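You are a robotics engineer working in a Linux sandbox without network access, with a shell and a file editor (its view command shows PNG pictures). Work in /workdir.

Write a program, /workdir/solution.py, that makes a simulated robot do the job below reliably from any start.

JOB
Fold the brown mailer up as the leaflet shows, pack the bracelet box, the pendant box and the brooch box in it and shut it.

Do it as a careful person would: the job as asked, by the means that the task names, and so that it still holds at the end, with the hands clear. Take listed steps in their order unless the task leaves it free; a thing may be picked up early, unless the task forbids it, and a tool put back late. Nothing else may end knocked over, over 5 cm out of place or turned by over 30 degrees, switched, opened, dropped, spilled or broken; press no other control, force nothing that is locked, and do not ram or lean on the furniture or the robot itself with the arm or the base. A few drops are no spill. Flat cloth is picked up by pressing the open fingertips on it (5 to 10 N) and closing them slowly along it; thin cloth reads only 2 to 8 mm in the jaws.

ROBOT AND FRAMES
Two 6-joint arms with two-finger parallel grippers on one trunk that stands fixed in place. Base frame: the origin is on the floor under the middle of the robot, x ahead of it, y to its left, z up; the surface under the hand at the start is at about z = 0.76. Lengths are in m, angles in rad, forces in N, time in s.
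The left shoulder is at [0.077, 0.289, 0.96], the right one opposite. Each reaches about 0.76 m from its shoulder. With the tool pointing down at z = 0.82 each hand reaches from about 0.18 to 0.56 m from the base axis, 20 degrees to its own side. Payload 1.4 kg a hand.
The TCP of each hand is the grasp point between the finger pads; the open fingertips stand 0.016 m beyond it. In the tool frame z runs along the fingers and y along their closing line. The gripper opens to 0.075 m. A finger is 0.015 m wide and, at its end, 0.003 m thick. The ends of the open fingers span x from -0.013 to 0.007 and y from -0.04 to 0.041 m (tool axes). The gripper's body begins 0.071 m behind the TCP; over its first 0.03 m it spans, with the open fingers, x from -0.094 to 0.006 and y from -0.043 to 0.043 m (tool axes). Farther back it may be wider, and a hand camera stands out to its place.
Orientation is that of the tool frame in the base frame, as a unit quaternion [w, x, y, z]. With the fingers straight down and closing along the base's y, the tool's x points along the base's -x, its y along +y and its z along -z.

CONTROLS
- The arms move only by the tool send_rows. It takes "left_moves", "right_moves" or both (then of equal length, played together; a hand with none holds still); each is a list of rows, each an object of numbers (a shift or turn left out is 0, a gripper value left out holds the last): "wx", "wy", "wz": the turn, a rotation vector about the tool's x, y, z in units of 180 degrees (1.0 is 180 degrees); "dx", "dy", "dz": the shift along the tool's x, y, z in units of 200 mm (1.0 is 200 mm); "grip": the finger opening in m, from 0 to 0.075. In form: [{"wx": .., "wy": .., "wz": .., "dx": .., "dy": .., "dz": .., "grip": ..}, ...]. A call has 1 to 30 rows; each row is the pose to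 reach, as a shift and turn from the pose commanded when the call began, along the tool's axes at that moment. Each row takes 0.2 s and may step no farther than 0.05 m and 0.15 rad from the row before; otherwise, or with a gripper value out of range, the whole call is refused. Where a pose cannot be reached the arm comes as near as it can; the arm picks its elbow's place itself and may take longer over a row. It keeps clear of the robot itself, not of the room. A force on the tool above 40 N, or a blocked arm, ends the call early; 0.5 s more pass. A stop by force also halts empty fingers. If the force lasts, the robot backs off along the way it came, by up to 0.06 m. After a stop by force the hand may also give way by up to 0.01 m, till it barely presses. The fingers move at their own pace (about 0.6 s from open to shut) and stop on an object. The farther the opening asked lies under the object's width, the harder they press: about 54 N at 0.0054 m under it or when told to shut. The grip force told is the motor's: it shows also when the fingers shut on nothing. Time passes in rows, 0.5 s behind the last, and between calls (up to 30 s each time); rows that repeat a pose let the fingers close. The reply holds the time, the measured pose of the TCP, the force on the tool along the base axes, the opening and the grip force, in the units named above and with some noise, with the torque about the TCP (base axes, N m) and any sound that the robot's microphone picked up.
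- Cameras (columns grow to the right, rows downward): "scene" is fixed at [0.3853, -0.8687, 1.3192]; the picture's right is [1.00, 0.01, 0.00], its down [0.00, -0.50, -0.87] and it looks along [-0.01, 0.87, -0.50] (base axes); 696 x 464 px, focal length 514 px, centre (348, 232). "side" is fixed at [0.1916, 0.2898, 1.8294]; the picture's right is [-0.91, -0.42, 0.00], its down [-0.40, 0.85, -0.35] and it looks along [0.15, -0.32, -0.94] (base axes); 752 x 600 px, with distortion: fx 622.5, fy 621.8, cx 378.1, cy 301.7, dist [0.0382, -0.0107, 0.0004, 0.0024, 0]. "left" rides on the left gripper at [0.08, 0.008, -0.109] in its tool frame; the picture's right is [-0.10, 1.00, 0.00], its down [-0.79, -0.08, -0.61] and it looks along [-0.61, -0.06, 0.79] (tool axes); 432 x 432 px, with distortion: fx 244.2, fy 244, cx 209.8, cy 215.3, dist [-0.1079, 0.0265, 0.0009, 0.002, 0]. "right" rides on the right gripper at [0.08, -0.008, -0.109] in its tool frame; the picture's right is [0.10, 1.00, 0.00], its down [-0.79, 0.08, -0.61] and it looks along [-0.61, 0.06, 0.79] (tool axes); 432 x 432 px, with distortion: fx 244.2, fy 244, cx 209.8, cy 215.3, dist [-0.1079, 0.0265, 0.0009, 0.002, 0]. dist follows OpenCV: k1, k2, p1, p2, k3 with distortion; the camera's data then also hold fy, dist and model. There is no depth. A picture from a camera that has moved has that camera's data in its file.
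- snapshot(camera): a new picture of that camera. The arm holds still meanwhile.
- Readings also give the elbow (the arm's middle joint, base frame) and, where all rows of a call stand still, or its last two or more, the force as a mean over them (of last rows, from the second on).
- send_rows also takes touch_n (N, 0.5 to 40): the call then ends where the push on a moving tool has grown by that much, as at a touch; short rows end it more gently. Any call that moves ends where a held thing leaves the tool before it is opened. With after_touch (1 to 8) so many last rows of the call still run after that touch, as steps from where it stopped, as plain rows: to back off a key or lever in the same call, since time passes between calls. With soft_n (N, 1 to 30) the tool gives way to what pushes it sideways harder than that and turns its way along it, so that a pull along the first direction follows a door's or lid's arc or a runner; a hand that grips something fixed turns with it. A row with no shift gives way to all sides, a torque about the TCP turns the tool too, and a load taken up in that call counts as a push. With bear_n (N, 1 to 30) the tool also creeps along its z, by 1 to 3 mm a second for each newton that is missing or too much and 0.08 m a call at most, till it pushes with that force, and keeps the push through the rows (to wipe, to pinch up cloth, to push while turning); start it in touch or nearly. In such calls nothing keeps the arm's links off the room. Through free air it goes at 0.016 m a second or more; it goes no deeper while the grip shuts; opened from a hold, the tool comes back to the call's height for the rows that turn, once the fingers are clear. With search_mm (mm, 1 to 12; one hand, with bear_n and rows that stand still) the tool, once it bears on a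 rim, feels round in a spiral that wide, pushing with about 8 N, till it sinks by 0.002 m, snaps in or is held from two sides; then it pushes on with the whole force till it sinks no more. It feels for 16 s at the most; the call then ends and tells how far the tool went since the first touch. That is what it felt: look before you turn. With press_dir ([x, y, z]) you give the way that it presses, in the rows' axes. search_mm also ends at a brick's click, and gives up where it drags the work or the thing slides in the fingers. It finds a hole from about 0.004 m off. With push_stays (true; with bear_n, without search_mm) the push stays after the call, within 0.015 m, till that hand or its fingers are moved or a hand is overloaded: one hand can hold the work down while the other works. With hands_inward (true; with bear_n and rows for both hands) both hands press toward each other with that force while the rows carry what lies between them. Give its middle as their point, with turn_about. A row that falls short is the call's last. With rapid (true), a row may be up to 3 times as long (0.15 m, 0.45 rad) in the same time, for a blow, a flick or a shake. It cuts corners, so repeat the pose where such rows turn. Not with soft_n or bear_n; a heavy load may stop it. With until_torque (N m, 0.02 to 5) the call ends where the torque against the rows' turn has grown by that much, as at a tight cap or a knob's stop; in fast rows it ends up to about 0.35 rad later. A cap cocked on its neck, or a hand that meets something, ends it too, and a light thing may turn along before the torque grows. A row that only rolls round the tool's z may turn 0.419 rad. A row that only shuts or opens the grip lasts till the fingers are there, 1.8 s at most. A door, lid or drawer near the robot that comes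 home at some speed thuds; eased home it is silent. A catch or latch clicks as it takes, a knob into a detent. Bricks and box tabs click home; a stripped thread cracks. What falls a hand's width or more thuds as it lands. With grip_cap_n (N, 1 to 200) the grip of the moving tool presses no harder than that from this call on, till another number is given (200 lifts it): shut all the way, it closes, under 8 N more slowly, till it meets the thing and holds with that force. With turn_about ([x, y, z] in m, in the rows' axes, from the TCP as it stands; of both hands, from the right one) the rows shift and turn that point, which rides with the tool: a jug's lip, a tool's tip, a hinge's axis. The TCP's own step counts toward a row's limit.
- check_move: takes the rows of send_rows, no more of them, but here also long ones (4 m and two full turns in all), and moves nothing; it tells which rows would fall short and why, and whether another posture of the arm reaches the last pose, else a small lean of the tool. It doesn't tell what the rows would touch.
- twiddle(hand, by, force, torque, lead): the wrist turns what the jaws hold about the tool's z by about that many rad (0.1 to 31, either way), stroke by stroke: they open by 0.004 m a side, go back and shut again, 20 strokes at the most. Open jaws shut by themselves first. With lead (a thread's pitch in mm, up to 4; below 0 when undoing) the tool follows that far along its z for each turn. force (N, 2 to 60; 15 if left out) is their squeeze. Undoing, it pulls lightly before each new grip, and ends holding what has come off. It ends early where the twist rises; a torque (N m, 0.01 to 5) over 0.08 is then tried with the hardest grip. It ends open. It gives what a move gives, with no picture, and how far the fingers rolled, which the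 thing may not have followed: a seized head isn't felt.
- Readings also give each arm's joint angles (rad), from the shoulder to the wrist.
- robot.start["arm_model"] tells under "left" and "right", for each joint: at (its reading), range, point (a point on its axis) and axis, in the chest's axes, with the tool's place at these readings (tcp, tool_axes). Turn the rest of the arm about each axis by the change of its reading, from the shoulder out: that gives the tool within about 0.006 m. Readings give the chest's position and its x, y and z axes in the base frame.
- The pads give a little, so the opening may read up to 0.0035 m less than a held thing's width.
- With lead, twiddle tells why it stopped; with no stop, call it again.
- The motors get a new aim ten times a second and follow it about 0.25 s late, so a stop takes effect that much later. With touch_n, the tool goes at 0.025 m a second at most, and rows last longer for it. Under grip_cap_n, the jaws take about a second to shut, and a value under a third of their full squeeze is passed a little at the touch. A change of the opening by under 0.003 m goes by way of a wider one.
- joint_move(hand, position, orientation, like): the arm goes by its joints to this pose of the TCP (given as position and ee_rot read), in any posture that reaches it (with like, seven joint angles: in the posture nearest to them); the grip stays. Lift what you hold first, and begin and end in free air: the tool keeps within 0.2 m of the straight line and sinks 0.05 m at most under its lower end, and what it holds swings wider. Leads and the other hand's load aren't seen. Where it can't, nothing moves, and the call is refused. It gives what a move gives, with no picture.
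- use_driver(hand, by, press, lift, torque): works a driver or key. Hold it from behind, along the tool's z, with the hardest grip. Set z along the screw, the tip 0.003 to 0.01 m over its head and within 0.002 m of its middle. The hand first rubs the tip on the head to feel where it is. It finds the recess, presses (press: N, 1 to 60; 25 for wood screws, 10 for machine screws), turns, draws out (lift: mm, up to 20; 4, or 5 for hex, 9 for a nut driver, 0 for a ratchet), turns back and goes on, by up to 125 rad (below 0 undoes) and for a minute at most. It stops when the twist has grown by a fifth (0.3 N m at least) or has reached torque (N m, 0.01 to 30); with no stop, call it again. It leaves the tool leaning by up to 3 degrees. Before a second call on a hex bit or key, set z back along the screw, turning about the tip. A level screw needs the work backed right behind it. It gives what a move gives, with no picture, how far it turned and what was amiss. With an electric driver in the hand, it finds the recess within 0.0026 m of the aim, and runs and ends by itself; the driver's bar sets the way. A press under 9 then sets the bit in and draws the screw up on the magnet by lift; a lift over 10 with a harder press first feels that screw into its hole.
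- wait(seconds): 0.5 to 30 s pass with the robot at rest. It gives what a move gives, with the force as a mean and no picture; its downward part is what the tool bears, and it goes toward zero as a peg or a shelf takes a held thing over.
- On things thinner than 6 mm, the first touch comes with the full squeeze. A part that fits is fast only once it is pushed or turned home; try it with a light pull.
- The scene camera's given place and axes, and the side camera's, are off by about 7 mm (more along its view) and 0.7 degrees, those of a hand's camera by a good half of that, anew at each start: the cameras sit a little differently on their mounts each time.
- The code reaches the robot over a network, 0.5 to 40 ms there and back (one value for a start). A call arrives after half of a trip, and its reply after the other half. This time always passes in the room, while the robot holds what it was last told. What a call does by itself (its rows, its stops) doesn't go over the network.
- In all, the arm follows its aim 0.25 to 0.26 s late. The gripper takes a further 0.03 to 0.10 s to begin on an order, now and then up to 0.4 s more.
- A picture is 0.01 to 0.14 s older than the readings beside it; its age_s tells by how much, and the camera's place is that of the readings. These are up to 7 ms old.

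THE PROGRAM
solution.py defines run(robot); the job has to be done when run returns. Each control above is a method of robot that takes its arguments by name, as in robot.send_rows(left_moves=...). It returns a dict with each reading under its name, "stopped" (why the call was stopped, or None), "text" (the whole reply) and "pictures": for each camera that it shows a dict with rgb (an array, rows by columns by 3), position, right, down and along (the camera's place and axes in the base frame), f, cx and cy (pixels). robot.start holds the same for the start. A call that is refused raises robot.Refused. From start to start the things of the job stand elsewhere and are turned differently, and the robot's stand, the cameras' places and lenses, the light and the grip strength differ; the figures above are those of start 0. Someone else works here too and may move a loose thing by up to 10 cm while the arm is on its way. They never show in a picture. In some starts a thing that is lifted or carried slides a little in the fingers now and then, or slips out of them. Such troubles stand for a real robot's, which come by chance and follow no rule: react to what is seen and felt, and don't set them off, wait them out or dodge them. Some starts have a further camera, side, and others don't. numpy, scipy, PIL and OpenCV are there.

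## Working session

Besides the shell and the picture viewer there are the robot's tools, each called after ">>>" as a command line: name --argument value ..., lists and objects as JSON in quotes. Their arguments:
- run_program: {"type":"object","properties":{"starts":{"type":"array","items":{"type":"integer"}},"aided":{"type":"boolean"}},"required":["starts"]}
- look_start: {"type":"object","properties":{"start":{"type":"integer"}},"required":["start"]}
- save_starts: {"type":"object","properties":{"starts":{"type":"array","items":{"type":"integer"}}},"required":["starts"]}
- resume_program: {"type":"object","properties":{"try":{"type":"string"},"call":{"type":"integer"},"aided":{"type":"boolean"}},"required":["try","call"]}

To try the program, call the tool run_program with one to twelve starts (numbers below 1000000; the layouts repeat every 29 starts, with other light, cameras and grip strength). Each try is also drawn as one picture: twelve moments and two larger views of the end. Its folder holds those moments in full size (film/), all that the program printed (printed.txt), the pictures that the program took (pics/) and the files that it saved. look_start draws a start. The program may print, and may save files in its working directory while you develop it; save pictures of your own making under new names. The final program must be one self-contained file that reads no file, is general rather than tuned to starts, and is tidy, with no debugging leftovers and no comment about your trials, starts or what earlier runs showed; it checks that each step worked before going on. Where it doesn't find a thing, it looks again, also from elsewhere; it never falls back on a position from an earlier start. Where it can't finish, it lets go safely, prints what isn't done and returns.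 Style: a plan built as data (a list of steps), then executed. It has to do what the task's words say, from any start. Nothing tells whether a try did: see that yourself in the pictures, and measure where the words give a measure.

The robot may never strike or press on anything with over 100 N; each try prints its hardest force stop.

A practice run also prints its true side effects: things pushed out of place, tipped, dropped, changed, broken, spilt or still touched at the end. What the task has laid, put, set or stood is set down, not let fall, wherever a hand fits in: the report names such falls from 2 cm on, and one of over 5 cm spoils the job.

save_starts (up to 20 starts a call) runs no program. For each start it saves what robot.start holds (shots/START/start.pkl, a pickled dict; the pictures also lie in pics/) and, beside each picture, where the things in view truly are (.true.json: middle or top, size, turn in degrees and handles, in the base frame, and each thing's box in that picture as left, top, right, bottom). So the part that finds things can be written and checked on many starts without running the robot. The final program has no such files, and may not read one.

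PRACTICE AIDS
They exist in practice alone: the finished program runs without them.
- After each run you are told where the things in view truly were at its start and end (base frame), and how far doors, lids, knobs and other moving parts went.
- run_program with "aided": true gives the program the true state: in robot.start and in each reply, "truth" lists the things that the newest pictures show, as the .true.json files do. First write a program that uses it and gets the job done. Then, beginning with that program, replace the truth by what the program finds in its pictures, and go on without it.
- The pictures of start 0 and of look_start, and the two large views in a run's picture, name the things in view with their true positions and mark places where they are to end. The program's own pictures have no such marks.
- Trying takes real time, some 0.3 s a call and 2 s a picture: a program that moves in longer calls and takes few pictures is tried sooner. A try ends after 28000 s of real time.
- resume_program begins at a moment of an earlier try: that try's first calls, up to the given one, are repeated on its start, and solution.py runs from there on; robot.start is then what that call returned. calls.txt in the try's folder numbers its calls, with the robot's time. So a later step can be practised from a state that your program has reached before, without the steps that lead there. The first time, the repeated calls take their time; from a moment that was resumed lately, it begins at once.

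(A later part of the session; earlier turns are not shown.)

```bash
cd /workdir; cat src/g_job.py
```

```text
# ---------------------------------------------------------------- the job

@dataclass
class Station:
    """Where the mailer has to lie for the hands to reach a piece of work."""
    place: tuple  # x, y and heading
    slack: float
    ground: list  # points of the mailer that need the table under them


FOR_BACK = Station((372, 135, 24), 20, [(216, 165, 0), (-50, 0, 0)])
FOR_FRONT = Station((424, 140, -3), 17, [(-144, 35, 0), (0, -145, 0)])
FOR_SIDES = Station((424, 140, -3), 30, [(-6, 261, 0), (-45, -75, 0)])
FOR_RIGHT_EDGE = Station((424, 140, -3), 70, [(-6, -261, 0)])
FOR_LID = Station((414, 120, 0), 12, [(-45, -75, 0)])
HANDY = np.array([450, -230])
EAR_LEAST = 74


class Job(Watcher):
    def __init__(self, robot):
        super().__init__(robot)
        self.latched = dict.fromkeys(SIGN, 0)
        self.set_aside = set()

    def note(self, *a): pass

    def peek(self, *a): pass

    def trace_follow(self, stroke, cuts, **options):
        for first, last in zip(cuts, [*cuts[1:], None]):
            self.follow(stroke, slice(first, last), **options)
            self.note(f"m{last}", stroke.side, stroke.poses[first:last][-1])

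    def drag(self, goal):
        way = goal - self.place
        way /= max(1, norm(way[:2]) / 150, abs(way[2]) / 35)
        shifts = inv(self.frame) @ placed(*(self.place + np.outer(np.linspace(0, 1.15, 6), way)).T)
        holds = self.choose(*(dragging(side, shifts, self.angles) for side in SIGN))
        lengths = [norm(np.ptp(put(hold.poses, TIP), axis=0)) for hold in holds]
        for hold, force in zip(holds, 4 + 9 * np.divide(lengths, max(lengths))):
            self.press(hold, force)
            hold.forces = hold.forces[0] + .42 * force * unit(np.gradient(put(hold.poses, TIP), axis=0))
        self.glide({hold.side: (hold.poses, None, hold.forces) for hold in holds}, rest=2)
        self.let_go(*holds)
        self.place = self.place + way
        self.note("dragged")

    def pry(self, hold, stroke):
        """Lifts an edge a little and lets it sink gently, so that it stays proud of the table for the finger to get under."""
        side, inward = stroke.side, unit(stroke.forces[3])
        self.press(hold, HOLD, -3 * inward)
        self.begin(stroke)
        height = self.feel_down(side, stroke.poses[1], 12)
        stroke = replace(stroke, poses=pose(p=height * EZ) @ stroke.poses)

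        def along_edge(speed, *rows):
            out, up, push, bear = np.transpose(rows)
            self.move(side, pose(p=np.outer(up, EZ) - np.outer(out, inward)) @ stroke.poses[2],
                      forces=np.outer(push, inward) - np.outer(bear, EZ), speed=speed)

        along_edge(20, (5, 0, 0, 1.5), (0, 0, 2.5, 2), (0, 0, 4.5, 2))
        along_edge(8, (0, 1, 2.5, 0), (0, 4, 2, 0), (0, 8, 0, 0), (3, 8, 0, 0))
        self.note(f"nick {height:.1f}")
        along_edge(20, (5, 3, 0, 0), (5, 0, 0, 1.5), (0, 0, 2.5, 2), (0, 0, 7, 2))
        self.follow(stroke, slice(3, 9), speed=25)
        self.note("pry", side, stroke.poses[8])
        return stroke.after(8)

    def expect_card_in(self, side):
        if self.read_gap(side) < 1:
            raise Failed(f"the {side} hand has no card between its fingers")

    def sweep(self, stroke, dwell=5):
        self.begin(stroke)
        self.follow(stroke, slice(1, None))
        self.wait(dwell)
        self.note("top", stroke.side, stroke.poses[-1])
        self.move(stroke.side, stroke.poses[:6:-1])

    def crease_wing(self, side):
        name, pry = f"{side} lid wing", wing_creasing(side)
        spots = [(x, y * SIGN[side]) for x in (170, 150, 115, 90, 50) for y in (0, -40)]
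        hold, pry = self.choose(holding(OTHER[side], spots, on=("lid", "back wall", "floor")), pry)
        caught = self.pry(hold, pry)
        self.follow(caught, slice(1, None), speed=40, rest=10)
        self.note("creased", side, caught.poses[-1])
        self.move(side, pose(p=np.outer((0, 20, 20), PANELS[name].out) + np.outer((0, 0, 25), EZ)) @ caught.poses[0])
        self.angles[name] = 28
        self.let_go(hold)
        self.note("off")

    def back_wall(self, side):
        name, lift = f"{side} lid wing", back_raising(side, self.angles)
        spots = [(x, y * SIGN[side]) for y in (0, -40) for x in (-28, -38, -48)]
        hold, lift = self.choose(holding(OTHER[side], spots, lift.angles), lift)
        self.begin(lift)
        self.press(hold, 12)
        self.follow(lift, slice(1, 3), speed=50)
        self.grip(side, 0, 25)
        self.note("grip", side, lift.poses[2])
        self.expect_card_in(side)
        self.follow(lift, slice(3, 7), speed=50)
        self.note("m6", side, lift.poses[6])
        lift.forces[7:] += np.clip(lift.forces[6] - self.read_force(side), -6, 6)
        self.follow(lift, slice(7, 10), speed=50)
        self.grip(side, 0)
        self.note("m9", side, lift.poses[9])
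        self.expect_card_in(side)
        self.bear(lift, 10, (-1, 0, -19))
        self.wait(5)
        self.note("top", side, lift.poses[10])
        self.follow(lift, slice(11, 14), speed=50, rest=8)
        self.note("back", side, lift.poses[13])
        self.follow(lift, slice(14, None))
        self.note("off")
        self.let_go(hold)
        self.angles.update({"back wall": 87, "lid": -15, name: 0, "left back ear": -40, "right back ear": -40})

    def front_wall(self, side):
        pry = front_raising(side)
        spots = [(x, y * SIGN[side]) for y in (0, -20, -50) for x in (24, 30)]
        hold, pry = self.choose(holding(OTHER[side], spots, pry.angles), pry)
        caught = self.pry(hold, pry)
        self.follow(caught, slice(1, -1), speed=40, rest=1)
        if self.read_force(side)[2] > -3:
            raise Failed("the front wall slipped off the finger")
        self.bear(caught, -1, (3, 0, -20))
        self.wait(5)
        self.note("top", side, caught.poses[-1])
        self.move(side, [*caught.poses[:3:-1], pose(p=30 * EZ) @ caught.poses[4]])
        self.note("off")
        self.let_go(hold)
        self.angles.update({"front wall": 92, "left front ear": -30, "right front ear": -30})

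    def ears(self, side):
        s = SIGN[side]
        sweeps = [ear_folding(side, end, self.angles) for end in ("back", "front")
                  if self.angles[f"{side} {end} ear"] < EAR_LEAST]
        hold, *sweeps = self.choose(holding(OTHER[side], [(x, -145 * s) for x in (0, -20)], on=(f"{OTHER[side]} outer wall",)), *sweeps)
        self.press(hold, 14)
        for sweep in sweeps:
            self.sweep(sweep, 4)
            self.move(side, sweep.poses[7] @ pose(p=-60 * EZ))
            self.note("off")
            self.angles.update(dict.fromkeys(sweep.angles, 88))
        self.let_go(hold)

    def raise_side(self, side):
        pry = side_raising(side)
        hold, pry = self.choose(floor_holding(OTHER[side], pry.angles), pry)
        caught = self.pry(hold, pry)
        self.follow(caught, slice(1, None), speed=50)
        self.wait(4)
        self.note("top", side, caught.poses[-1])
        self.move(side, caught.poses[:0:-1])
        self.angles.update(side_swings(side, 38, 39, 39))
        self.let_go(hold)

    def roll_side(self, side):
        roll = side_rolling(side, self.angles)
        hold, roll = self.choose(floor_holding(OTHER[side], roll.angles), roll)
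        self.press(hold, 15)
        self.begin(roll)
        self.clicks = 0
        self.trace_follow(roll, (1, 5, 9, 11), speed=40, rest=3)
        self.grip(side, 0)
        self.note("grip", side)
        self.angles.update({**side_swings(side, 90, 180), f"{side} front ear": 90, f"{side} back ear": 90})
        self.sink_tabs(side, roll.poses[-1])
        self.let_go(hold)

    def latch_side(self, side):
        roll = side_rolling(side, self.angles)
        astride, = self.choose(Stroke(side, roll.poses[:, -1:], roll.cost, 28, touches=roll.touches))
        self.travel(side, pose(p=85 * EZ) @ astride.poses[0], 28)
        self.clicks = self.latched[side]
        self.sink_tabs(side, astride.poses[0])

    def sink_tabs(self, side, astride):
        """Strokes a side wall downwards in a light pinch, which sinks its tabs into their slots, and presses it home."""
        for _ in range(2):
            self.grip(side, 24)
            self.move(side, pose(p=16 * EZ) @ astride)
            self.grip(side, 0, 5)
            self.move(side, pose(p=3 * EZ) @ astride, forces=-7 * EZ, speed=12, rest=1)
            self.note("slid", side)
            self.move(side, pose(p=6 * EZ) @ astride)
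            if self.clicks >= 2:
                break
        self.grip(side, 28)
        self.move(side, pose(p=[(0, -2 * SIGN[side], up) for up in (80, 80, 66)]) @ astride, (28, 0, 0))
        self.move(side, pose(p=(0, -2 * SIGN[side], 65)) @ astride, forces=-18 * EZ, speed=20, rest=4)
        self.note("seat", side)
        self.move(side, pose(p=[(0, -2 * SIGN[side], up) for up in (66, 90)]) @ astride)
        self.latched[side] = self.clicks

    def clamp(self, hold):
        self.begin(hold)
        self.move(hold.side, hold.poses[1], rest=1)
        self.grip(hold.side, 0)
        self.note("grip", hold.side, hold.poses[1])
        self.expect_card_in(hold.side)

    def unclamp(self, hold):
        self.grip(hold.side, 34)
        self.move(hold.side, hold.poses[-1] @ pose(p=-60 * EZ))

    def slide_tray(self, side, goal):
        shifts = inv(self.frame) @ placed(*np.linspace(self.place, goal, 5).T)
        hold, = self.choose(wall_holding(side, shifts))
        self.clamp(hold)
        self.follow(hold, slice(1, None), speed=40, rest=2)
        self.note("slid", side, hold.poses[-1])
        self.unclamp(hold)
        self.place = goal

    def lean_lid(self, side):
        """Bends the lid back by its flap, out of the way of the hand that packs."""
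        lid = np.r_[np.linspace(self.angles["lid"], -46, 5)[1:], -32, -20]
        flap = np.interp(lid, (-46, -20), (30, 10))
        hold, bend = self.choose(wall_holding(OTHER[side]), flap_twisting(side, self.angles, lid, flap))
        self.clamp(hold)
        self.clamp(bend)
        self.follow(bend, slice(2, 6), speed=40, rest=10)
        self.follow(bend, slice(6, None), speed=40)
        self.angles.update({"lid": lid[-1], "tuck flap": flap[-1]})
        self.unclamp(bend)
        self.unclamp(hold)

    def tuck_flap(self, side):
        """Twists the flap far over, then bends the lid forward by it, so that the lid springs back upright."""
        upright = 90 - self.angles["back wall"]
        lid = np.r_[np.linspace(self.angles["lid"], upright - 36, 7)[1:], upright + np.array([-25, -10, 10, 29, 15, 0])]
        flap = np.r_[np.linspace(self.angles["tuck flap"], 124, 7)[1:], 95, 76, 80, 82, 77, 70]
        hold, twist = self.choose(wall_holding(OTHER[side], swings={"lid": 0, "tuck flap": 76}),
                                  flap_twisting(side, self.angles, lid, flap))
        self.clamp(hold)
        self.clamp(twist)
        self.follow(twist, slice(2, 8), speed=40, rest=15)
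        self.note("top", side, twist.poses[7])
        self.follow(twist, slice(8, 10), speed=40)
        self.angles.update({"lid": lid[7], "tuck flap": flap[7]})
        self.unclamp(hold)
        self.stand_by(hold.side)
        self.follow(twist, slice(10, 12), speed=40, rest=10)
        self.note("forward", side, twist.poses[11])
        self.follow(twist, slice(12, None), speed=40)
        self.unclamp(twist)
        self.angles.update({"lid": lid[-1], "tuck flap": flap[-1]})

    def lid_wing(self, side):
        """One hand bears down on the upright lid through its flap while the other rolls a wing over."""
        lid = 90 - self.angles["back wall"]
        upright = {"lid": lid, "tuck flap": self.angles["tuck flap"] + .5 * (lid - self.angles["lid"])}
        hold, roll = self.choose(flap_twisting(OTHER[side], self.angles, *upright.values()),
                                 wing_rolling(side, {**self.angles, **upright}))
        self.clamp(hold)
        self.move(hold.side, hold.poses[2], forces=-6 * EZ, speed=30, rest=2)
        self.angles.update(upright)
        self.note("held", hold.side, hold.poses[2])
        self.begin(roll)
        self.trace_follow(roll, (1, 8), speed=40)
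        self.wait(4)
        self.note("dwelt", side)
        self.follow(roll, slice(None, 7, -1), speed=40)
        self.move(side, pose(p=np.outer((25, 60), SIGN[side] * EY)) @ roll.poses[8])
        self.move(hold.side, hold.poses[2])
        self.note("off")
        self.unclamp(hold)
        self.angles[f"{side} lid wing"] = 98

    def lead_flap_in(self, tuck, press):
        self.clamp(tuck)
        self.follow(tuck, slice(2, 7), speed=30)
        self.note("m7", tuck.side, tuck.poses[6])
        self.angles.update({name: swing[6] for name, swing in tuck.angles.items()})
        self.begin(press)
        self.follow(press, 1, speed=20, rest=3)
        self.note("on", press.side, press.poses[1])
        back = pose(p=np.outer((13, 16, 16, 9), EX))  # leans the back wall away, which gives the flap more room
        self.glide({tuck.side: (back @ tuck.poses[7:], None, 2 * EZ), press.side: (back @ press.poses[2:6], None, press.forces[2:6])},
                   speed=20, rest=2)
        tuck.poses, press.poses = back[-1] @ tuck.poses, back[-1] @ press.poses
        self.note("held", press.side, press.poses[5])
        self.follow(press, slice(6, 9), speed=30, rest=2)
        self.note("hopped", press.side, press.poses[8])
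        if self.read_force(press.side)[2] < -14:
            self.follow(press, 7)
            self.stand_by(press.side)
            self.follow(tuck, slice(9, 3, -1), speed=30)
            raise Failed("the lid has caught on a wall")
        self.grip(tuck.side, 9)
        self.move(tuck.side, tuck.poses[-1] @ pose(p=-55 * EZ), speed=30)

    def shut(self, side):
        """One hand leads the flap in behind the front wall; the other bears on the lid and presses it home."""
        press, = self.choose(lid_pressing(OTHER[side], self.angles))
        if self.angles["back wall"] + self.angles["lid"] < 158 or self.angles["tuck flap"] < 82:
            self.lead_flap_in(*self.choose(flap_tucking(side, self.angles)), press)
        else:
            self.begin(press.after(7))
        self.follow(press, slice(9, None), speed=25, rest=12, touch_n=22)
        self.note("pressed", press.side, press.poses[-1])
        self.move(press.side, pose(p=45 * EZ) @ press.poses[-1], speed=30)
        self.angles.update({"back wall": 90, "lid": 90, "tuck flap": 90})

    # ------------------------------------------------------------ the boxes

    def lower(self, side, goal, slack):
        """Takes a hand down to a pose, or until it touches something not more than `slack` above it."""
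        try:
            self.move(side, goal, speed=25, touch_n=12)
        except Failed:
            if self.hand(side)[2, 3] - goal[2, 3] > slack:
                raise

    def plan_carry(self, name, targets, costs, lift, limit):
        for side in ("right", "left"):
            with suppress(Failed):
                return self.choose(carrying(side, name, inv(self.frame) @ self.boxes[name], targets, costs, lift), limit=limit)[0]
        return None

    def carry(self, name, stroke):
        """Takes a last look at a box from just above it, picks it up and sets it down."""
        side, planned = stroke.side, self.boxes[name]
        if side == "left":
            self.park("right")
        self.travel(side, stroke.poses[0], WIDE, rest=2)
        if not (self.at_tray(name) or self.spot(name, [self.view(side)], 150)):
            self.search_box(name)
        moved = inv(planned) @ self.boxes[name]
        self.note(f"moved {moved[:2, 3]} {compass(moved[:, 0]):.0f}")
        if norm(moved[:2, 3]) > 15 or abs(compass(moved[:, 0])) > 10 or norm((self.hand(side) - stroke.poses[0])[:, 3]) > 20:
            raise Failed(f"the {name} is no longer where it was")
        stroke.poses[:3] = inv(self.frame) @ self.boxes[name] @ inv(planned) @ self.frame @ stroke.poses[:3]
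        self.move(side, pose(p=24 * EZ) @ stroke.poses[1], stroke.gaps[1])
        self.lower(side, stroke.poses[1], 7)
        self.grip(side, 0, 30)
        self.note("grip", side, stroke.poses[1])
        if not self.holds_box(side, name):
            raise Failed(f"the fingers have missed the {name}")
        self.carried[side] = name, inv(self.frame @ stroke.poses[1]) @ self.boxes.pop(name)
        try:
            self.move(side, stroke.poses[2])
            self.set_down(side, stroke.poses[3], stroke.poses[5])
        except Failed:
            if side in self.carried and self.holds_box(side, name):
                self.move(side, pose(p=30 * EZ) @ self.hand(side))
                self.set_down(side, stroke.poses[2], stroke.poses[1])
            raise
        finally:
            self.carried.clear()

    def holds_box(self, side, name):
        return -7 < self.read_gap(side) - BOX_SIZES[name][1] < 4

    def set_down(self, side, above, goal):
        name, held = self.carried[side]
        self.travel(side, above, 0)
        self.move(side, pose(p=28 * EZ) @ goal)
        if not self.holds_box(side, name):
            raise Failed(f"the {name} has slipped out of the fingers")
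        self.lower(side, goal, 26)
        self.note("grip down", side, goal)
        self.carried.clear()
        self.boxes[name] = self.frame @ goal @ held
        self.grip(side, BOX_SIZES[name][1] + 6)
        self.move(side, above)

    def elbow_room(self, name, places, route):
        """How far a box at each of these places is from the other boxes and from the mailer on its route."""
        rim = put(lying(name, *places.T)[:, None], box_points(name)) * (1, 1, 0) + (TABLE + 1) * EZ
        angles = self.angles if self.erected() else {}
        rooms = [card_distance(put(inv(placed(*place)), rim), angles) for place in route]
        if not self.erected():
            rooms.append(norm(put(inv(placed(*route[-1])), rim) - (-6, -282, 0)) - 38)
        others = [distance_to_box(rim, *other) for other in self.boxes.items() if other[0] != name]
        return np.min(rooms, (0, 2)), np.min(others + [np.full(rim.shape[:2], 99)], (0, 2))

    def put_aside(self, name, route):
        """Moves a box to a bare part of the table from which it is easy to pack."""
        places = choices(range(280, 620, 20), range(-380, -100, 20), range(5, 180, 15)).T
        x, y, yaw = places.T
        card, others = self.elbow_room(name, places, route)
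        rim = put(lying(name, x, y, yaw)[:, None], box_points(name))[..., :2]
        clutter = KDTree(TABLE_GRID[~self.bare, :2]).query(rim)[0].min(1)
        costs = (tight(card, 25, 45) + tight(others, 22, 40) + tight(clutter, 8, 25)
                 + (np.hypot(x - HANDY[0], y - HANDY[1]) / 250) ** 2 + .6 * np.sin(np.radians(yaw - 50)) ** 2)
        best = np.concatenate([np.flatnonzero(yaw == each)[np.argsort(costs[yaw == each])[:2]] for each in np.unique(yaw)])
        best = best[costs[best] < 4]
        stroke = len(best) and self.plan_carry(name, inv(self.frame) @ lying(name, *places[best].T), 2 * costs[best], 55, 2.5)
        if stroke:
            self.carry(name, stroke)
        else:
            self.pull(name, route)

    def pull(self, name, route):
        """Draws a box that cannot be gripped where it lies into the open, with the fingertips on its top."""
        where = self.boxes[name]
        bearing, length = choices(range(0, 360, 20), (50, 80, 110))
        ways = spin(turn(EZ, bearing), np.outer(length, EX))
        places = np.r_[where[:2, 3], compass(where[:, 0])] + ways
        rooms = [np.minimum(*self.elbow_room(name, places - share * ways, route[:1])) for share in (0, .5)]
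        way = ways[(tight(rooms[0], 15, 35) + tight(rooms[1], 0, 10) + norm(places[:, :2] - HANDY) / 60).argmin()]
        stroke, = self.choose(pulling("right", name, *put(inv(self.frame), where[:3, 3] + np.outer((0, 1), way))))
        self.begin(stroke)
        self.follow(stroke, slice(1, 4), speed=40)
        self.note("pulled", stroke.side, stroke.poses[3])
        self.follow(stroke, slice(4, None))
        self.boxes[name] = pose(p=way) @ where
        self.aim_camera(stroke.side, put(inv(self.frame), where[:3, 3] + way), 180 - self.place[2], 25, 300)
        if not self.spot(name, [self.view(stroke.side)], 150):
            self.search_box(name)

    def in_the_way(self):
        route = self.route()
        return [name for name, where in self.boxes.items()
                if self.elbow_room(name, np.array([[*where[:2, 3], compass(where[:, 0])]]), route)[0] < 12]

    def route(self):
        stations = [FOR_BACK, FOR_FRONT, FOR_SIDES][sum(self.angles[f"{end} wall"] > 60 for end in ("front", "back")):]
        stops = [self.place, *map(self.on_table, stations)]
        return np.concatenate([np.linspace(first, last, 5) for first, last in zip(stops, stops[1:])])

    def clear_way(self, _):
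        self.put_aside(min(self.in_the_way(), key=lambda name: self.boxes[name][1, 3]), self.route())

    def pack(self, name):
        if name not in self.boxes:
            self.search_box(name)
        stroke = self.plan_carry(name, *berths(name, self.packed), 105, 6 if self.at_tray(name) or name in self.set_aside else 3.6)
        if stroke:
            self.carry(name, stroke)
        else:
            self.put_aside(name, [self.place])
            self.set_aside.add(name)

    def jutting(self):
        """For each packed box that lies where the lid's wings or flap come down, the way to push it."""
        ways = {}
        for name, where in self.packed.items():
            for inward, limit in ((EX, 57), (EY, 82.5), (-EY, 82.5)):
                excess = -(box_corners(name, where) @ inward).min() - limit
                if excess > 0:
                    ways[name] = (excess + 6) * inward
        return ways

    def tidy(self, side):
        name, way = max(self.jutting().items(), key=lambda each: norm(each[1]))
        stroke, = self.choose(nudging(side, name, self.packed[name], way), limit=6)
        self.park(OTHER[side])
        self.begin(stroke)
        self.lower(side, stroke.poses[1], 8)
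        self.follow(stroke, slice(2, None), speed=30)
        self.packed[name] = pose(p=way) @ self.packed[name]

    # ------------------------------------------------------------ working through the plan

    def on_table(self, station):
        """The station's place, moved in from the table's edges as far as needed."""
        place = station.place
        for *normal, offset in self.table_edges:
            lack = offset + 18 - (put(placed(*place), station.ground)[:, :2] @ normal).min()
            place = place + max(lack, 0) * np.r_[normal, 0]
        return place

    def go_to(self, station, slack):
        goal = self.on_table(station)
        wings_in_the_way = self.angles["right lid wing"] > 60 and self.angles["back wall"] + self.angles["lid"] > 105
        for _ in range(0 if wings_in_the_way else 4):
            way = goal - self.place
            if max(norm(way[:2]), 4.5 * abs(way[2])) < slack and self.table_room(put(self.frame, station.ground)).min() > 8:
                break
            if self.standing_sides():
                self.slide_tray(self.standing_sides()[0], goal)
            else:
                self.drag(goal)
            self.look()

    def withdraw(self):
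        """Lets go of everything and backs the hands away, the one that holds the mailer down last."""
        for side in sorted(SIGN, key=lambda side: -self.arms[side].force[2]):
            with suppress(Failed):
                here = self.hand(side)
                if self.crowding(side, (self.frame @ here)[None], self.read_gap(side), spare=25)[0][0] > 0:
                    self.move(side, here)
                    self.grip(side, min(self.read_gap(side) + 12, WIDE))
                    self.move(side, pose(p=8 * EZ) @ here @ pose(p=-70 * EZ), speed=40)

    def attempt(self, step, again):
        try:
            if step.station:
                self.go_to(step.station, 10 if again else step.station.slack)
            self.note(f"## {step.name}")
            if not step.done(self):
                step.action(self, step.subject)
            self.whim = 0
        except Failed as failure:
            self.whim += .3
            print(f"Trouble while trying to {step.name}: {failure}.")
            self.withdraw()
        self.look(step.creases)

    def execute(self, plan):
        """Always works on the first step whose result is not there, so that a step that came undone is repeated."""
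        tries = Counter()
        while step := next((step for step in plan if not step.done(self)), None):
            tries[step.name] += 1
            if tries[step.name] <= step.tries:
                self.attempt(step, tries[step.name] > 1)
            elif step.vital:
                raise Failed(f"could not {step.name}")
            else:
                plan = [other for other in plan if other is not step]
```

```bash
cd /workdir; cat src/e_strokes.py; cat src/h_plan.py
```

```text
# ---------------------------------------------------------------- movements that fold card

HOLD = 19  # N with which one hand pins the card to the table
SIGHT = np.array([0, -.36, .93])
BERTHS = {"bracelet box": (36, 2), "pendant box": (-22, 33), "brooch box": (-22, -40)}


def compass(vector):
    return np.degrees(np.arctan2(vector[1], vector[0]))


def holding(side, spots, swings=(), on=("floor",)):
    """Shut fingertips standing on the card, clear of all that swings about meanwhile."""
    spot, roll, lean, towards = choices(range(len(spots)), range(-135, 181, 45), (0, 15, 28, 40, 50, 58), range(0, 360, 20))
    wanted = (lean > 0) | (towards == 0)
    spot, roll, lean, towards = spot[wanted].astype(int), roll[wanted], lean[wanted], towards[wanted]
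    points = np.c_[np.array(spots)[spot], CARD + 2.5 * np.sin(np.radians(lean))]
    return Stroke(side, tip_at(pointing(roll, lean, towards), points)[:, None], (lean / 70) ** 2 + .1 * spot,
                  forces=-HOLD * EZ, angles=dict(swings), touches=(*on, "table"), pins=True)


def floor_holding(side, swings):
    return holding(side, [(x, y * SIGN[side]) for y in (30, 55, 75) for x in (0, -20)], swings)


def dragging(side, shifts, angles):
    """Shut fingertips stand on the card and take it along."""
    flap = side_swings(side, 0, 0)
    if max(angles[name] for name in flap) < 8:
        spots = [(-52, 170), (0, 240), (52, 170), (0, 170), (0, 135), (0, 75)]
    else:
        spots, flap = [(0, 75), (-20, 65)], ()
    stand = holding(side, np.multiply(spots, (1, SIGN[side])), on=(*flap, "floor"))
    return Stroke(side, shifts @ stand.poses, stand.cost, forces=-10 * EZ, touches=stand.touches, shifts=shifts, pins=True)


def facing(name, flip, tilt, slant=0.0, yaw=0.0):
    """Tool axes with the fingers closing across a flat panel's edge and the wrist tilted outwards."""
    panel = PANELS[name]
    return (turn(EZ, yaw) @ turn(panel.axis, -np.asarray(tilt)) @ turn(panel.out, slant)
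            @ turn(EZ, compass(panel.axis) + flip) @ DOWN)


def on_face(name, swings, radii, along, proud=CARD / 2):
    """Points on a panel's outer face while the card swings."""
    return put(panel_frames(swings)[name], PANELS[name].point(radii, along) - np.multiply.outer(proud, EZ))


def riding(name, swings, radii, along, flip, yaw):
    """Poses of a hand whose fingers lie along both faces of a panel while the card swings."""
    return panel_frames(swings)[name] @ tip_at(facing(name, flip, 90, yaw=yaw), PANELS[name].point(radii, along), PAD)


def prying(side, name, along, swings, radii, pushes):
    """The pad of one open finger catches a flat panel's cut edge, lifts it and goes on along its outer face."""
    panel, gap = PANELS[name], 50
    beyond, heights, tilts = np.array([(6, 35, 6), (6, 0, 6), (0, 0, 6), (0, 2, 10), (0, 4, 28)]).T
    edge = panel.point(panel.length + beyond, along) + np.outer(heights - CARD / 2, EZ)
    points = on_face(name, swings, radii, along)
    flip, slant, tilt = choices((0, 180), range(-30, 31, 10), (42, 35, 28, 23))[..., None]
    risen = np.maximum.accumulate(points[:, 2])
    tilts = np.minimum(np.r_[tilts, np.interp(risen, (10, 18, 40, 65), (34, 42, 42, 28))], tilt)
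    on_heel = facing(name, flip, 0, slant)[..., 2, 0] > 0
    axes = facing(name, flip, tilts, slant * np.where(on_heel, np.r_[0 * heights, np.interp(risen, (10, 45), (0, 1))], 1))
    finger = TIP + np.outer(np.sign(axes[:, 0, :, 1] @ panel.out) * gap / 2, EY)
    forces = -np.outer(np.r_[0, 0, [pushes[0]] * 3, pushes], panel.out)
    forces[1:3, 2] = -1.5, -2
    cost = ((42 - tilt) / 28) ** 2 + (slant / 25) ** 2
    return Stroke(side, tip_at(axes, np.r_[edge, points], finger[:, None]), cost[:, 0], gap, forces,
                  {name: np.r_[0 * heights, angles] for name, angles in swings.items()}, (name, "table"))


def front_raising(side):
    """Pries the front wall up and folds it far enough over to spring back upright."""
    wall = np.array([8, 15, 22, 30, 38, 50, 65, 80, 100, 122, 140, 156])
    stroke = prying(side, "front wall", 35 * SIGN[side], {"front wall": wall}, np.interp(wall, (38, 72), (70, 59)),
                    np.interp(wall, (35, 65, 140), (7.5, 4, 2.5)))
    stroke.forces[-2:, 2] = -6, -15
    return stroke


def wing_creasing(side):
    """Pries a lid wing up far enough for its edge to stay well off the table."""
    name, wing = f"{side} lid wing", np.array([9, 17, 26, 36, 46, 57])
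    return prying(side, name, 216, {name: wing}, 61, np.interp(wing, (30, 57), (7, 3)))


def back_raising(side, angles):
    """Grips a creased wing and by it folds the back wall over and the lid back."""
    name = f"{side} lid wing"
    start = angles["back wall"], angles["lid"], angles[name]
    wall, lid, wing, radii, gaps, pushes = np.array([
        (*start, 110, 40, 0), (*start, 76, 30, 0), (*start, 50, 12, 0),
        (12, 7, start[2], 50, 0, 1.2), (35, 3, 20, 50, 0, 1.2), (60, -6, 15, 50, 0, 1.2), (85, -20, 15, 50, 0, 2),
        (105, -32, 10, 50, 0, 3), (125, -42, 5, 50, 0, 4), (140, -50, 0, 50, 0, 6), (156, -60, 0, 50, 0, 14),
        (135, -40, 0, 50, 0, 3), (115, -24, -4, 50, 0, 0), (90, 6, -9, 50, 0, -3),
        (92, -17, 0, 50, 0, 0), (92, -17, 0, 50, 36, 0), (92, -17, 4, 95, 36, 0)]).T
    passed = np.maximum.accumulate(wall) <= min(start[0], 100)
    wall[passed], lid[passed] = start[:2]
    swings = {"back wall": wall, "lid": lid, name: wing}
    flip, first, last = choices((0, 180), range(-40, 41, 10), range(-60, 1, 10))[..., None]
    yaw = SIGN[side] * (first + (last - first) * np.minimum(np.maximum.accumulate(wall) / 85, 1))
    forces = spin(panel_frames(swings)["back wall"], EZ) * pushes[:, None]
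    return Stroke(side, riding(name, swings, radii, 212, flip, yaw), (np.abs(first - last) / 30 + ((last + 25) / 50) ** 2)[:, 0],
                  gaps, forces, swings, (name, "lid", "table"))


def side_raising(side):
    """Pries a side flap up, stands its outer wall against the ears and bends the inner wall over them."""
    outer, over = np.array([(2, 4), (4, 7), (7, 11), (12, 18), (20, 22), (35, 22), (55, 20), (72, 17), (88, 16),
                            (88, 45), (88, 75), (88, 102)], float).T
    return prying(side, f"{side} inner wall", -6, side_swings(side, outer, over, np.maximum(over / 2, over - 8)), np.interp(outer + over, (38, 72, 104), (67.5, 52, 26)),
                  np.interp(outer + over, (11, 45, 110, 180), (6, 2.5, 1.5, 0)))


def side_rolling(side, angles):
    """One finger squares the wall's top and rolls the inner wall down; the other backs the outer wall until they pinch."""
    s, name, wall = SIGN[side], f"{side} inner wall", f"{side} outer wall"
    bend = angles[f"{side} wall top"] + angles[name]
    hooked = bend > 75  # then the outer finger has to stand the wall up
    start, bend, spare = (angles[wall], 105, 5) if hooked else (angles[wall] - 8, bend, 40)
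    outer = np.r_[start, np.linspace(start, 90, 4), [90] * 8]
    over, radii, tilts, slack, down = np.array(
        [(bend, 22, 20, spare + more, 0) for more in (12, 12, 0, 0, 0)]
        + [((bend + 105) / 2, 22, 20, spare / 2 + 3, 0), (105, 22, 25, 6, 0), (125, 18, 34, 2, 2), (142, 16, 38, -3, 9),
           (145, 40, 25, 0, 0), (150, 67, 10, 0, 0), (165, 67, 0, 0, 0), (180, 67, 0, 0, 0)], float).T
    swings = side_swings(side, outer, over, np.interp(over, (0, 105, 150, 180), (0, 94, 98, 90)))
    ride = (outer - 90) * hooked
    points = on_face(name, {**swings, wall: outer - ride}, radii, 0, CARD / 2 + 1.5)
    points[0] += 20 * s * EY + 28 * EZ
    points[:, 2] = np.maximum(points[:, 2], 10.5)
    gaps = np.clip((108.2 + slack - s * points[:, 1]) / np.cos(np.radians(tilts)), 9, WIDE)
    flip, slant = choices((0, 180), range(-30, 31, 5))[..., None]
    axes = facing(name, flip, tilts, slant)
    finger = np.zeros(axes.shape[:-1]) + 14.5 * EZ
    finger[..., 1] = -s * np.sign(axes[..., 1, 1]) * (gaps / 2 + 1.5)
    return Stroke(side, PANELS[wall].fold(ride) @ tip_at(axes, points, finger), (slant[:, 0] / 30) ** 2, gaps,
                  -np.outer(down, EZ) - np.outer(hooked * np.r_[0, 0, 1, 2, [3.5] * 5, 2, 0, 0, 0], s * EY), swings, (*swings, f"{side} front ear", f"{side} back ear"))


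def ear_folding(side, end, angles):
    """Shut fingers swing an ear far inwards; they push low down, so that its wall is not bent back."""
    name, ahead = f"{side} {end} ear", 1 if end == "back" else -1
    start = angles[name] - 26
    swing = np.r_[start, np.linspace(start, 153, 13)]
    radii, heights = np.r_[62, 62, 49, [46] * 11], np.interp(swing, (-30, 30, 90), (22, 18, 11))
    frames = panel_frames({**angles, name: swing})[name]
    points = put(frames, PANELS[name].point(radii, ahead * (65 + heights[:, None])) - 3 * EZ)
    points[:, 2] = np.maximum(points[:, 2], 11)
    roll, lean, first, more = choices(range(10, 91, 10), range(20, 61, 4), range(-40, 31, 10), (0, 25))[..., None]
    towards = SIGN[side] * (90 + ahead * (first + more * np.interp(swing, (0, 120), (0, 1))))
    poses = tip_at(pointing(SIGN[side] * roll, lean, towards), points)
    poses[:, 0] = pose(p=.6 * ahead * np.maximum(first + 10, 0) * EX) @ poses[:, 0] @ pose(p=-60 * EZ)
    pushed = np.r_[angles[name], angles[name] + 24, (swing + np.interp(swing, (-40, 90), (62, 12)))[2:]]
    return Stroke(side, poses, (((lean - 38) / 50) ** 2 + ((first + 30) / 80) ** 2 + (25 - more) / 200)[:, 0], 0,
                  spin(frames, EZ) * np.r_[0, 0, [1.2] * 12][:, None], {name: pushed}, ("table",))


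def wall_holding(side, shifts=np.eye(4)[None], swings=()):
    """The fingers come down over a finished side wall, grip it and take the tray along."""
    flip, yaw, along = choices((0, 180), range(-50, 51, 10), (-25, -40, -5))[..., None]
    name = f"{side} outer wall"
    poses = pose(p=-3.4 * SIGN[side] * EY) @ riding(name, {name: 90}, 60, along[..., None], flip, yaw)
    return Stroke(side, np.concatenate([poses @ pose(p=-60 * EZ), shifts @ poses], 1),
                  ((yaw / 50) ** 2 + np.abs(along + 25) / 100)[:, 0], np.r_[34, [0] * len(shifts)], angles=dict(swings),
                  touches=(*side_swings(side, 0, 0), f"{side} front ear", f"{side} back ear"), shifts=np.r_[shifts[:1], shifts])


def flap_twisting(side, angles, lid, flap, radius=42):
    """Grips the tuck flap by a corner, and leads both it and the lid through these angles."""
    name = "tuck flap"
    swings = {"lid": np.r_[[angles["lid"]] * 2, lid], name: np.r_[[angles[name]] * 2, flap]}
    flip, yaw = choices((0, 180), range(0, 126, 5))[..., None]
    along = np.interp(yaw, (0, 60, 120), (58, 72, 92))[..., None] * SIGN[side]
    poses = riding(name, {**angles, **swings}, radius, along, flip, yaw * SIGN[side])
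    poses[:, 0] = poses[:, 0] @ pose(p=-55 * EZ)
    return Stroke(side, poses, ((yaw[:, 0] - 60) / 80) ** 2, np.r_[36, np.zeros(np.size(lid) + 1)], 0, swings, (name,))


def wing_rolling(side, angles):
    """One finger swings a lid wing round while the other stays behind the lid, until they pinch both."""
    name, panel = f"{side} lid wing", PANELS[f"{side} lid wing"]
    wing = np.r_[angles[name] - 20, np.linspace(angles[name] - 20, 167, 13)]
    points = put(panel.fold(wing), panel.point(46, 199) - 3 * EZ)
    points[0] += 40 * panel.out
    gaps = np.maximum(points[:, 2] - 1.5 + np.interp(wing, (100, 140), (12, 0)), 0)
    flip, yaw = choices((0, 180), range(-60, 11, 5))[..., None]
    axes = facing(name, flip, 90, yaw=yaw * SIGN[side] + 0 * wing)
    finger = np.zeros(axes.shape[:-1]) + (3, 0, 14.5)
    finger[..., 1] = np.sign(axes[..., 2, 1]) * (gaps / 2 + 1.5)
    poses = panel_frames(angles)["lid"] @ tip_at(axes, points, finger)
    return Stroke(side, poses, (yaw[:, 0] / 50) ** 2, gaps, 0, {**angles, name: wing}, (name, "lid"))


def flap_tucking(side, angles):
    """Grips the side of the tuck flap, lowers the lid by it and leads the flap in behind the front wall."""
    name, back = "tuck flap", angles["back wall"] - 90
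    lean = back + angles["lid"]
    lean = np.r_[lean, np.linspace(lean, 52, 6), 54, 60, 64, 67]
    swings = {"lid": lean - back, name: np.r_[angles[name], np.linspace(angles[name], 104, 6), 110, 111, 109, 103]}
    flip, yaw, twist = choices((0, 180), (98, 102, 106), (0, 8, 16, 24))[..., None]
    frames = panel_frames({**angles, **swings})[name]
    point = PANELS[name].point(30, 95 * SIGN[side])
    poses = frames @ tip_at(turn(PANELS[name].axis, twist * np.r_[1, 1, .7, .4, .1, [0] * 6])
                            @ facing(name, flip, 90, yaw=yaw * SIGN[side]), point, PAD)
    poses[:, 0] = poses[:, 0] @ pose(p=-45 * EZ)
    return Stroke(side, poses, ((yaw - 98) / 20 + (twist / 20) ** 2)[:, 0], np.r_[30, [0] * 10], 0, swings,
                  (name, "lid", f"{side} lid wing"))


def lid_pressing(side, angles):
    """Shut fingertips keep the half-shut lid's hinge down and go along with it; then they move out and press it home."""
    lean, radii, above, pushes = np.array(
        [(52, 28, 40, 0), (52, 28, 0, 7), (54, 28, 0, 12), (60, 28, 0, 12), (64, 28, 0, 10), (67, 28, 0, 5),
         (67, 28, 25, 0), (67, 90, 20, 0), (67, 90, 0, 2), (74, 90, 0, 3), (82, 90, 0, 3), (91, 90, 0, 7)]).T
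    swings = {"lid": lean + 90 - angles["back wall"], "tuck flap": 92}
    points = on_face("lid", {**angles, **swings}, radii, 25 * SIGN[side], 2.5) + np.outer(above, EZ)
    roll, lean, towards = choices(range(-135, 181, 45), (0, 15, 30), range(0, 360, 30))[..., None]
    return Stroke(side, tip_at(pointing(roll, lean, towards), points), (lean[:, 0] / 50) ** 2, 0,
                  -np.outer(pushes, EZ), swings, ("lid",))


def carrying(side, name, origin, targets, costs, lift):
    """Grips a box across its width, and sets it down at one of the targets."""
    length, width, height = BOX_SIZES[name]
    alike = symmetries(name)
    grips = np.r_[choices((-20, 0, 10, 17, 24, 32, 45), (0, min(length / 2 - 22, 14)), [4]).T, [(52, length / 2 - 10, 8)]]
    first, flip, target, grip = choices(range(len(alike)), (0, 180), range(len(targets)), range(len(grips))).astype(int)
    slant, along, up = grips[grip].T
    held = tip_at(pointing(0, slant, 180), np.c_[-along, 0 * up, up - height / 2])
    pick, drop = origin @ alike[first] @ held, targets[target] @ pose(turn(EZ, flip)) @ held
    poses = pose(p=np.outer((60, 0, lift, lift, 30, 0), EZ)) @ np.stack([pick] * 3 + [drop] * 3, 1)
    return Stroke(side, poses, ((slant - 10) / 40) ** 2 + along / 100 + costs[target],
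                  width + np.array([21, 21, 4, 4, 4, 4]), touches=(name, "floor", "table"))


def pulling(side, name, first, last):
    """Shut fingertips bear on a box's top and draw its middle from the first point to the last."""
    points = np.array([first, first, first, last, last, last]) + np.outer((45, 13, 11, 11, 13, 45), EZ)
    lean, towards, nearer = choices(range(10, 56, 9), range(140, 241, 10), (0, 10))[..., None]
    forces = np.outer((0, 0, -6, -6, 0, 0), EZ) + np.outer((0, 0, 1, 2.5, 0, 0), unit(last - first))
    poses = tip_at(pointing(towards - 180, lean, towards), points + spin(turn(EZ, towards), EX) * nearer[..., None])
    return Stroke(side, poses, ((lean / 60) ** 2 + nearer / 20)[:, 0], 0, forces, touches=(name, "table"))


def nudging(side, name, where, way):
    """Shut fingers go down between a box and the tray's wall and push the box that way."""
    inward, corners = unit(way), box_corners(name, where)
    edge = corners[np.argsort(corners @ inward)[:4]].mean(0) * (1, 1, 0) + (corners[:, 2].min() + 8) * EZ
    start = np.clip(edge - 8 * inward, (-60, -95, 9), (60, 95, 60))
    points = np.array([start, start, edge + way - 3 * inward, start, start]) + np.outer((90, 0, 0, 20, 90), EZ)
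    flip, lean, slant = choices((0, 180), range(10, 36, 5), range(-30, 31, 10))[..., None]
    axes = turn(inward, slant) @ pointing(compass(inward) + 90 + flip, lean, compass(inward))
    return Stroke(side, tip_at(axes, points), ((lean / 40) ** 2 + (slant / 30) ** 2)[:, 0],
                  touches=(name, "floor", "front wall", "left inner wall", "right inner wall"))


def berths(name, others):
    """Places for a box in the tray and their costs; it is tilted a little, so that the fingers stay clear of the wall."""
    length, width, height = BOX_SIZES[name]
    end = min(51, 84 - length / 2)
    spots = np.r_[[(*BERTHS[name], 0)], choices((-24, 0, 26), np.linspace(-end, end, 5), (0, 22, 41)).T]
    level = pose(turn(EZ, 90), spots + (CARD + height / 2) * EZ)
    middle = put(level[:, None], box_points(name) * (1, 1, 0))
    room = np.min([distance_to_box(middle, *other).min(1) for other in others.items()] + [np.full(len(spots), 99)], 0)
    spot = spots[(tight(room, 0, 4) + norm((spots - spots[0]) / (90, 250, 25))).argmin()]
    tilt = np.array([6, 9, 12, 15, 18.0])
    rise = (height * np.cos(np.radians(tilt)) + width * np.sin(np.radians(tilt))) / 2
    return pose(turn(EY, -np.sign(spot[0]) * tilt) @ turn(EZ, 90), spot + np.outer(CARD + rise, EZ)), (tilt / 20) ** 2


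def viewing(side, camera, target, bearing, lean, distance):
    """Poses in which the hand's camera has the target in the part of its picture that the fingers leave free."""
    roll, more_lean, aside, farther = choices(range(-90, 91, 15), range(-20, 21, 10), range(-45, 46, 15), (0, -40, -80))
    poses = tip_at(pointing(roll, lean + more_lean, bearing + aside), target, put(camera, np.outer(distance + farther, SIGHT)))
    cost = (roll / 90) ** 2 + (more_lean / 20) ** 2 + (aside / 40) ** 2 + (farther / 60) ** 2
    return Stroke(side, poses[:, None], cost, WIDE)


# ---------------------------------------------------------------- the plan

@dataclass
class Step:
    name: str
    action: Callable
    subject: str
    done: Callable
    station: Station = None
    creases: tuple = ()  # those that the step may leave at any angle
    tries: int = 4
    vital: bool = True


def bent(low, high, *creases):
    """A test of whether these creases' angles add up to something between low and high."""
    return lambda job: low <= sum(job.angles[name] for name in creases) <= high


def wing_can_be_gripped(job):
    return job.angles["back wall"] > 60 or on_face("left lid wing", job.angles, 60, 212)[2] > 12


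def wing_folded(side):
    """Once the lid is part of the way down, the side wall guides the wing."""
    return lambda job: (80 if job.lid_is_down() else 87) <= job.angles[f"{side} lid wing"] <= 120


def ears_folded(side):
    return lambda job: min(job.angles[f"{side} {end} ear"] for end in ("front", "back")) >= EAR_LEAST


def lid_is_clear(job):
    return bent(0, 80, "back wall", "lid")(job) or len(job.packed) == len(BOX_SIZES)


def is_shut(job):
    return on_face("lid", job.angles, PANELS["lid"].length, 0)[2] < 80


def build_plan():
    plan = [
        Step("move the boxes out of the way", Job.clear_way, "", lambda job: job.erected() or not job.in_the_way(),
             tries=10, vital=False),
        Step("lift a lid wing", Job.crease_wing, "left", wing_can_be_gripped, FOR_BACK, ("left lid wing",)),
        Step("raise the back wall", Job.back_wall, "left", bent(72, 110, "back wall"), FOR_BACK,
             ("back wall", "lid", "left lid wing", "left back ear", "right back ear")),
        Step("raise the front wall", Job.front_wall, "left", bent(72, 110, "front wall"), FOR_FRONT,
             ("front wall", "left front ear", "right front ear"))]
    plan += [Step(f"fold the {side} ears in", Job.ears, side, ears_folded(side), FOR_FRONT,
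                  (f"{side} front ear", f"{side} back ear")) for side in SIGN]
    for side in SIGN:
        creases = tuple(side_swings(side, 0, 0))
        plan += [
            Step(f"raise the {side} side", Job.raise_side, side, bent(40, 290, *creases),
                 FOR_RIGHT_EDGE if side == "right" else FOR_SIDES, creases),
            Step(f"roll the {side} side in", Job.roll_side, side, lambda job, side=side: side in job.standing_sides(),
                 FOR_SIDES, creases),
            Step(f"click the {side} tabs home", Job.latch_side, side, lambda job, side=side: job.latched[side] >= 2,
                 FOR_SIDES, creases, tries=2, vital=False)]
    plan += [Step("lean the lid back", Job.lean_lid, "right", lid_is_clear, FOR_LID, ("lid", "tuck flap"), tries=2, vital=False)]
    plan += [Step(f"pack the {name}", Job.pack, name, lambda job, name=name: name in job.packed, FOR_LID, tries=9)
             for name in BOX_SIZES]
    plan += [Step("push the boxes clear of the walls", Job.tidy, "left", lambda job: not job.jutting(), FOR_LID, vital=False)]
    plan += [Step("fold the tuck flap", Job.tuck_flap, "right", bent(52, 115, "tuck flap"), FOR_LID, ("lid", "tuck flap"))]
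    plan += [Step(f"fold the {side} lid wing", Job.lid_wing, side, wing_folded(side), FOR_LID,
                  ("lid", "tuck flap", f"{side} lid wing")) for side in ("right", "left")]
    return plan + [Step("shut the lid", Job.shut, "right", is_shut, FOR_LID,
                        ("lid", "tuck flap", "left lid wing", "right lid wing"), tries=5)]


def run(robot):
    job, plan = Job(robot), build_plan()
    try:
        job.find_blank()
        job.survey()
        job.scan_table()
        job.execute(plan)
    except Failed as failure:
        print(f"Giving up: {failure}.")
        job.withdraw()
    undone = [step.name for step in plan if not step.done(job)]
    print("Not done: " + "; ".join(undone) if undone else "The mailer is folded, packed and shut.")
```

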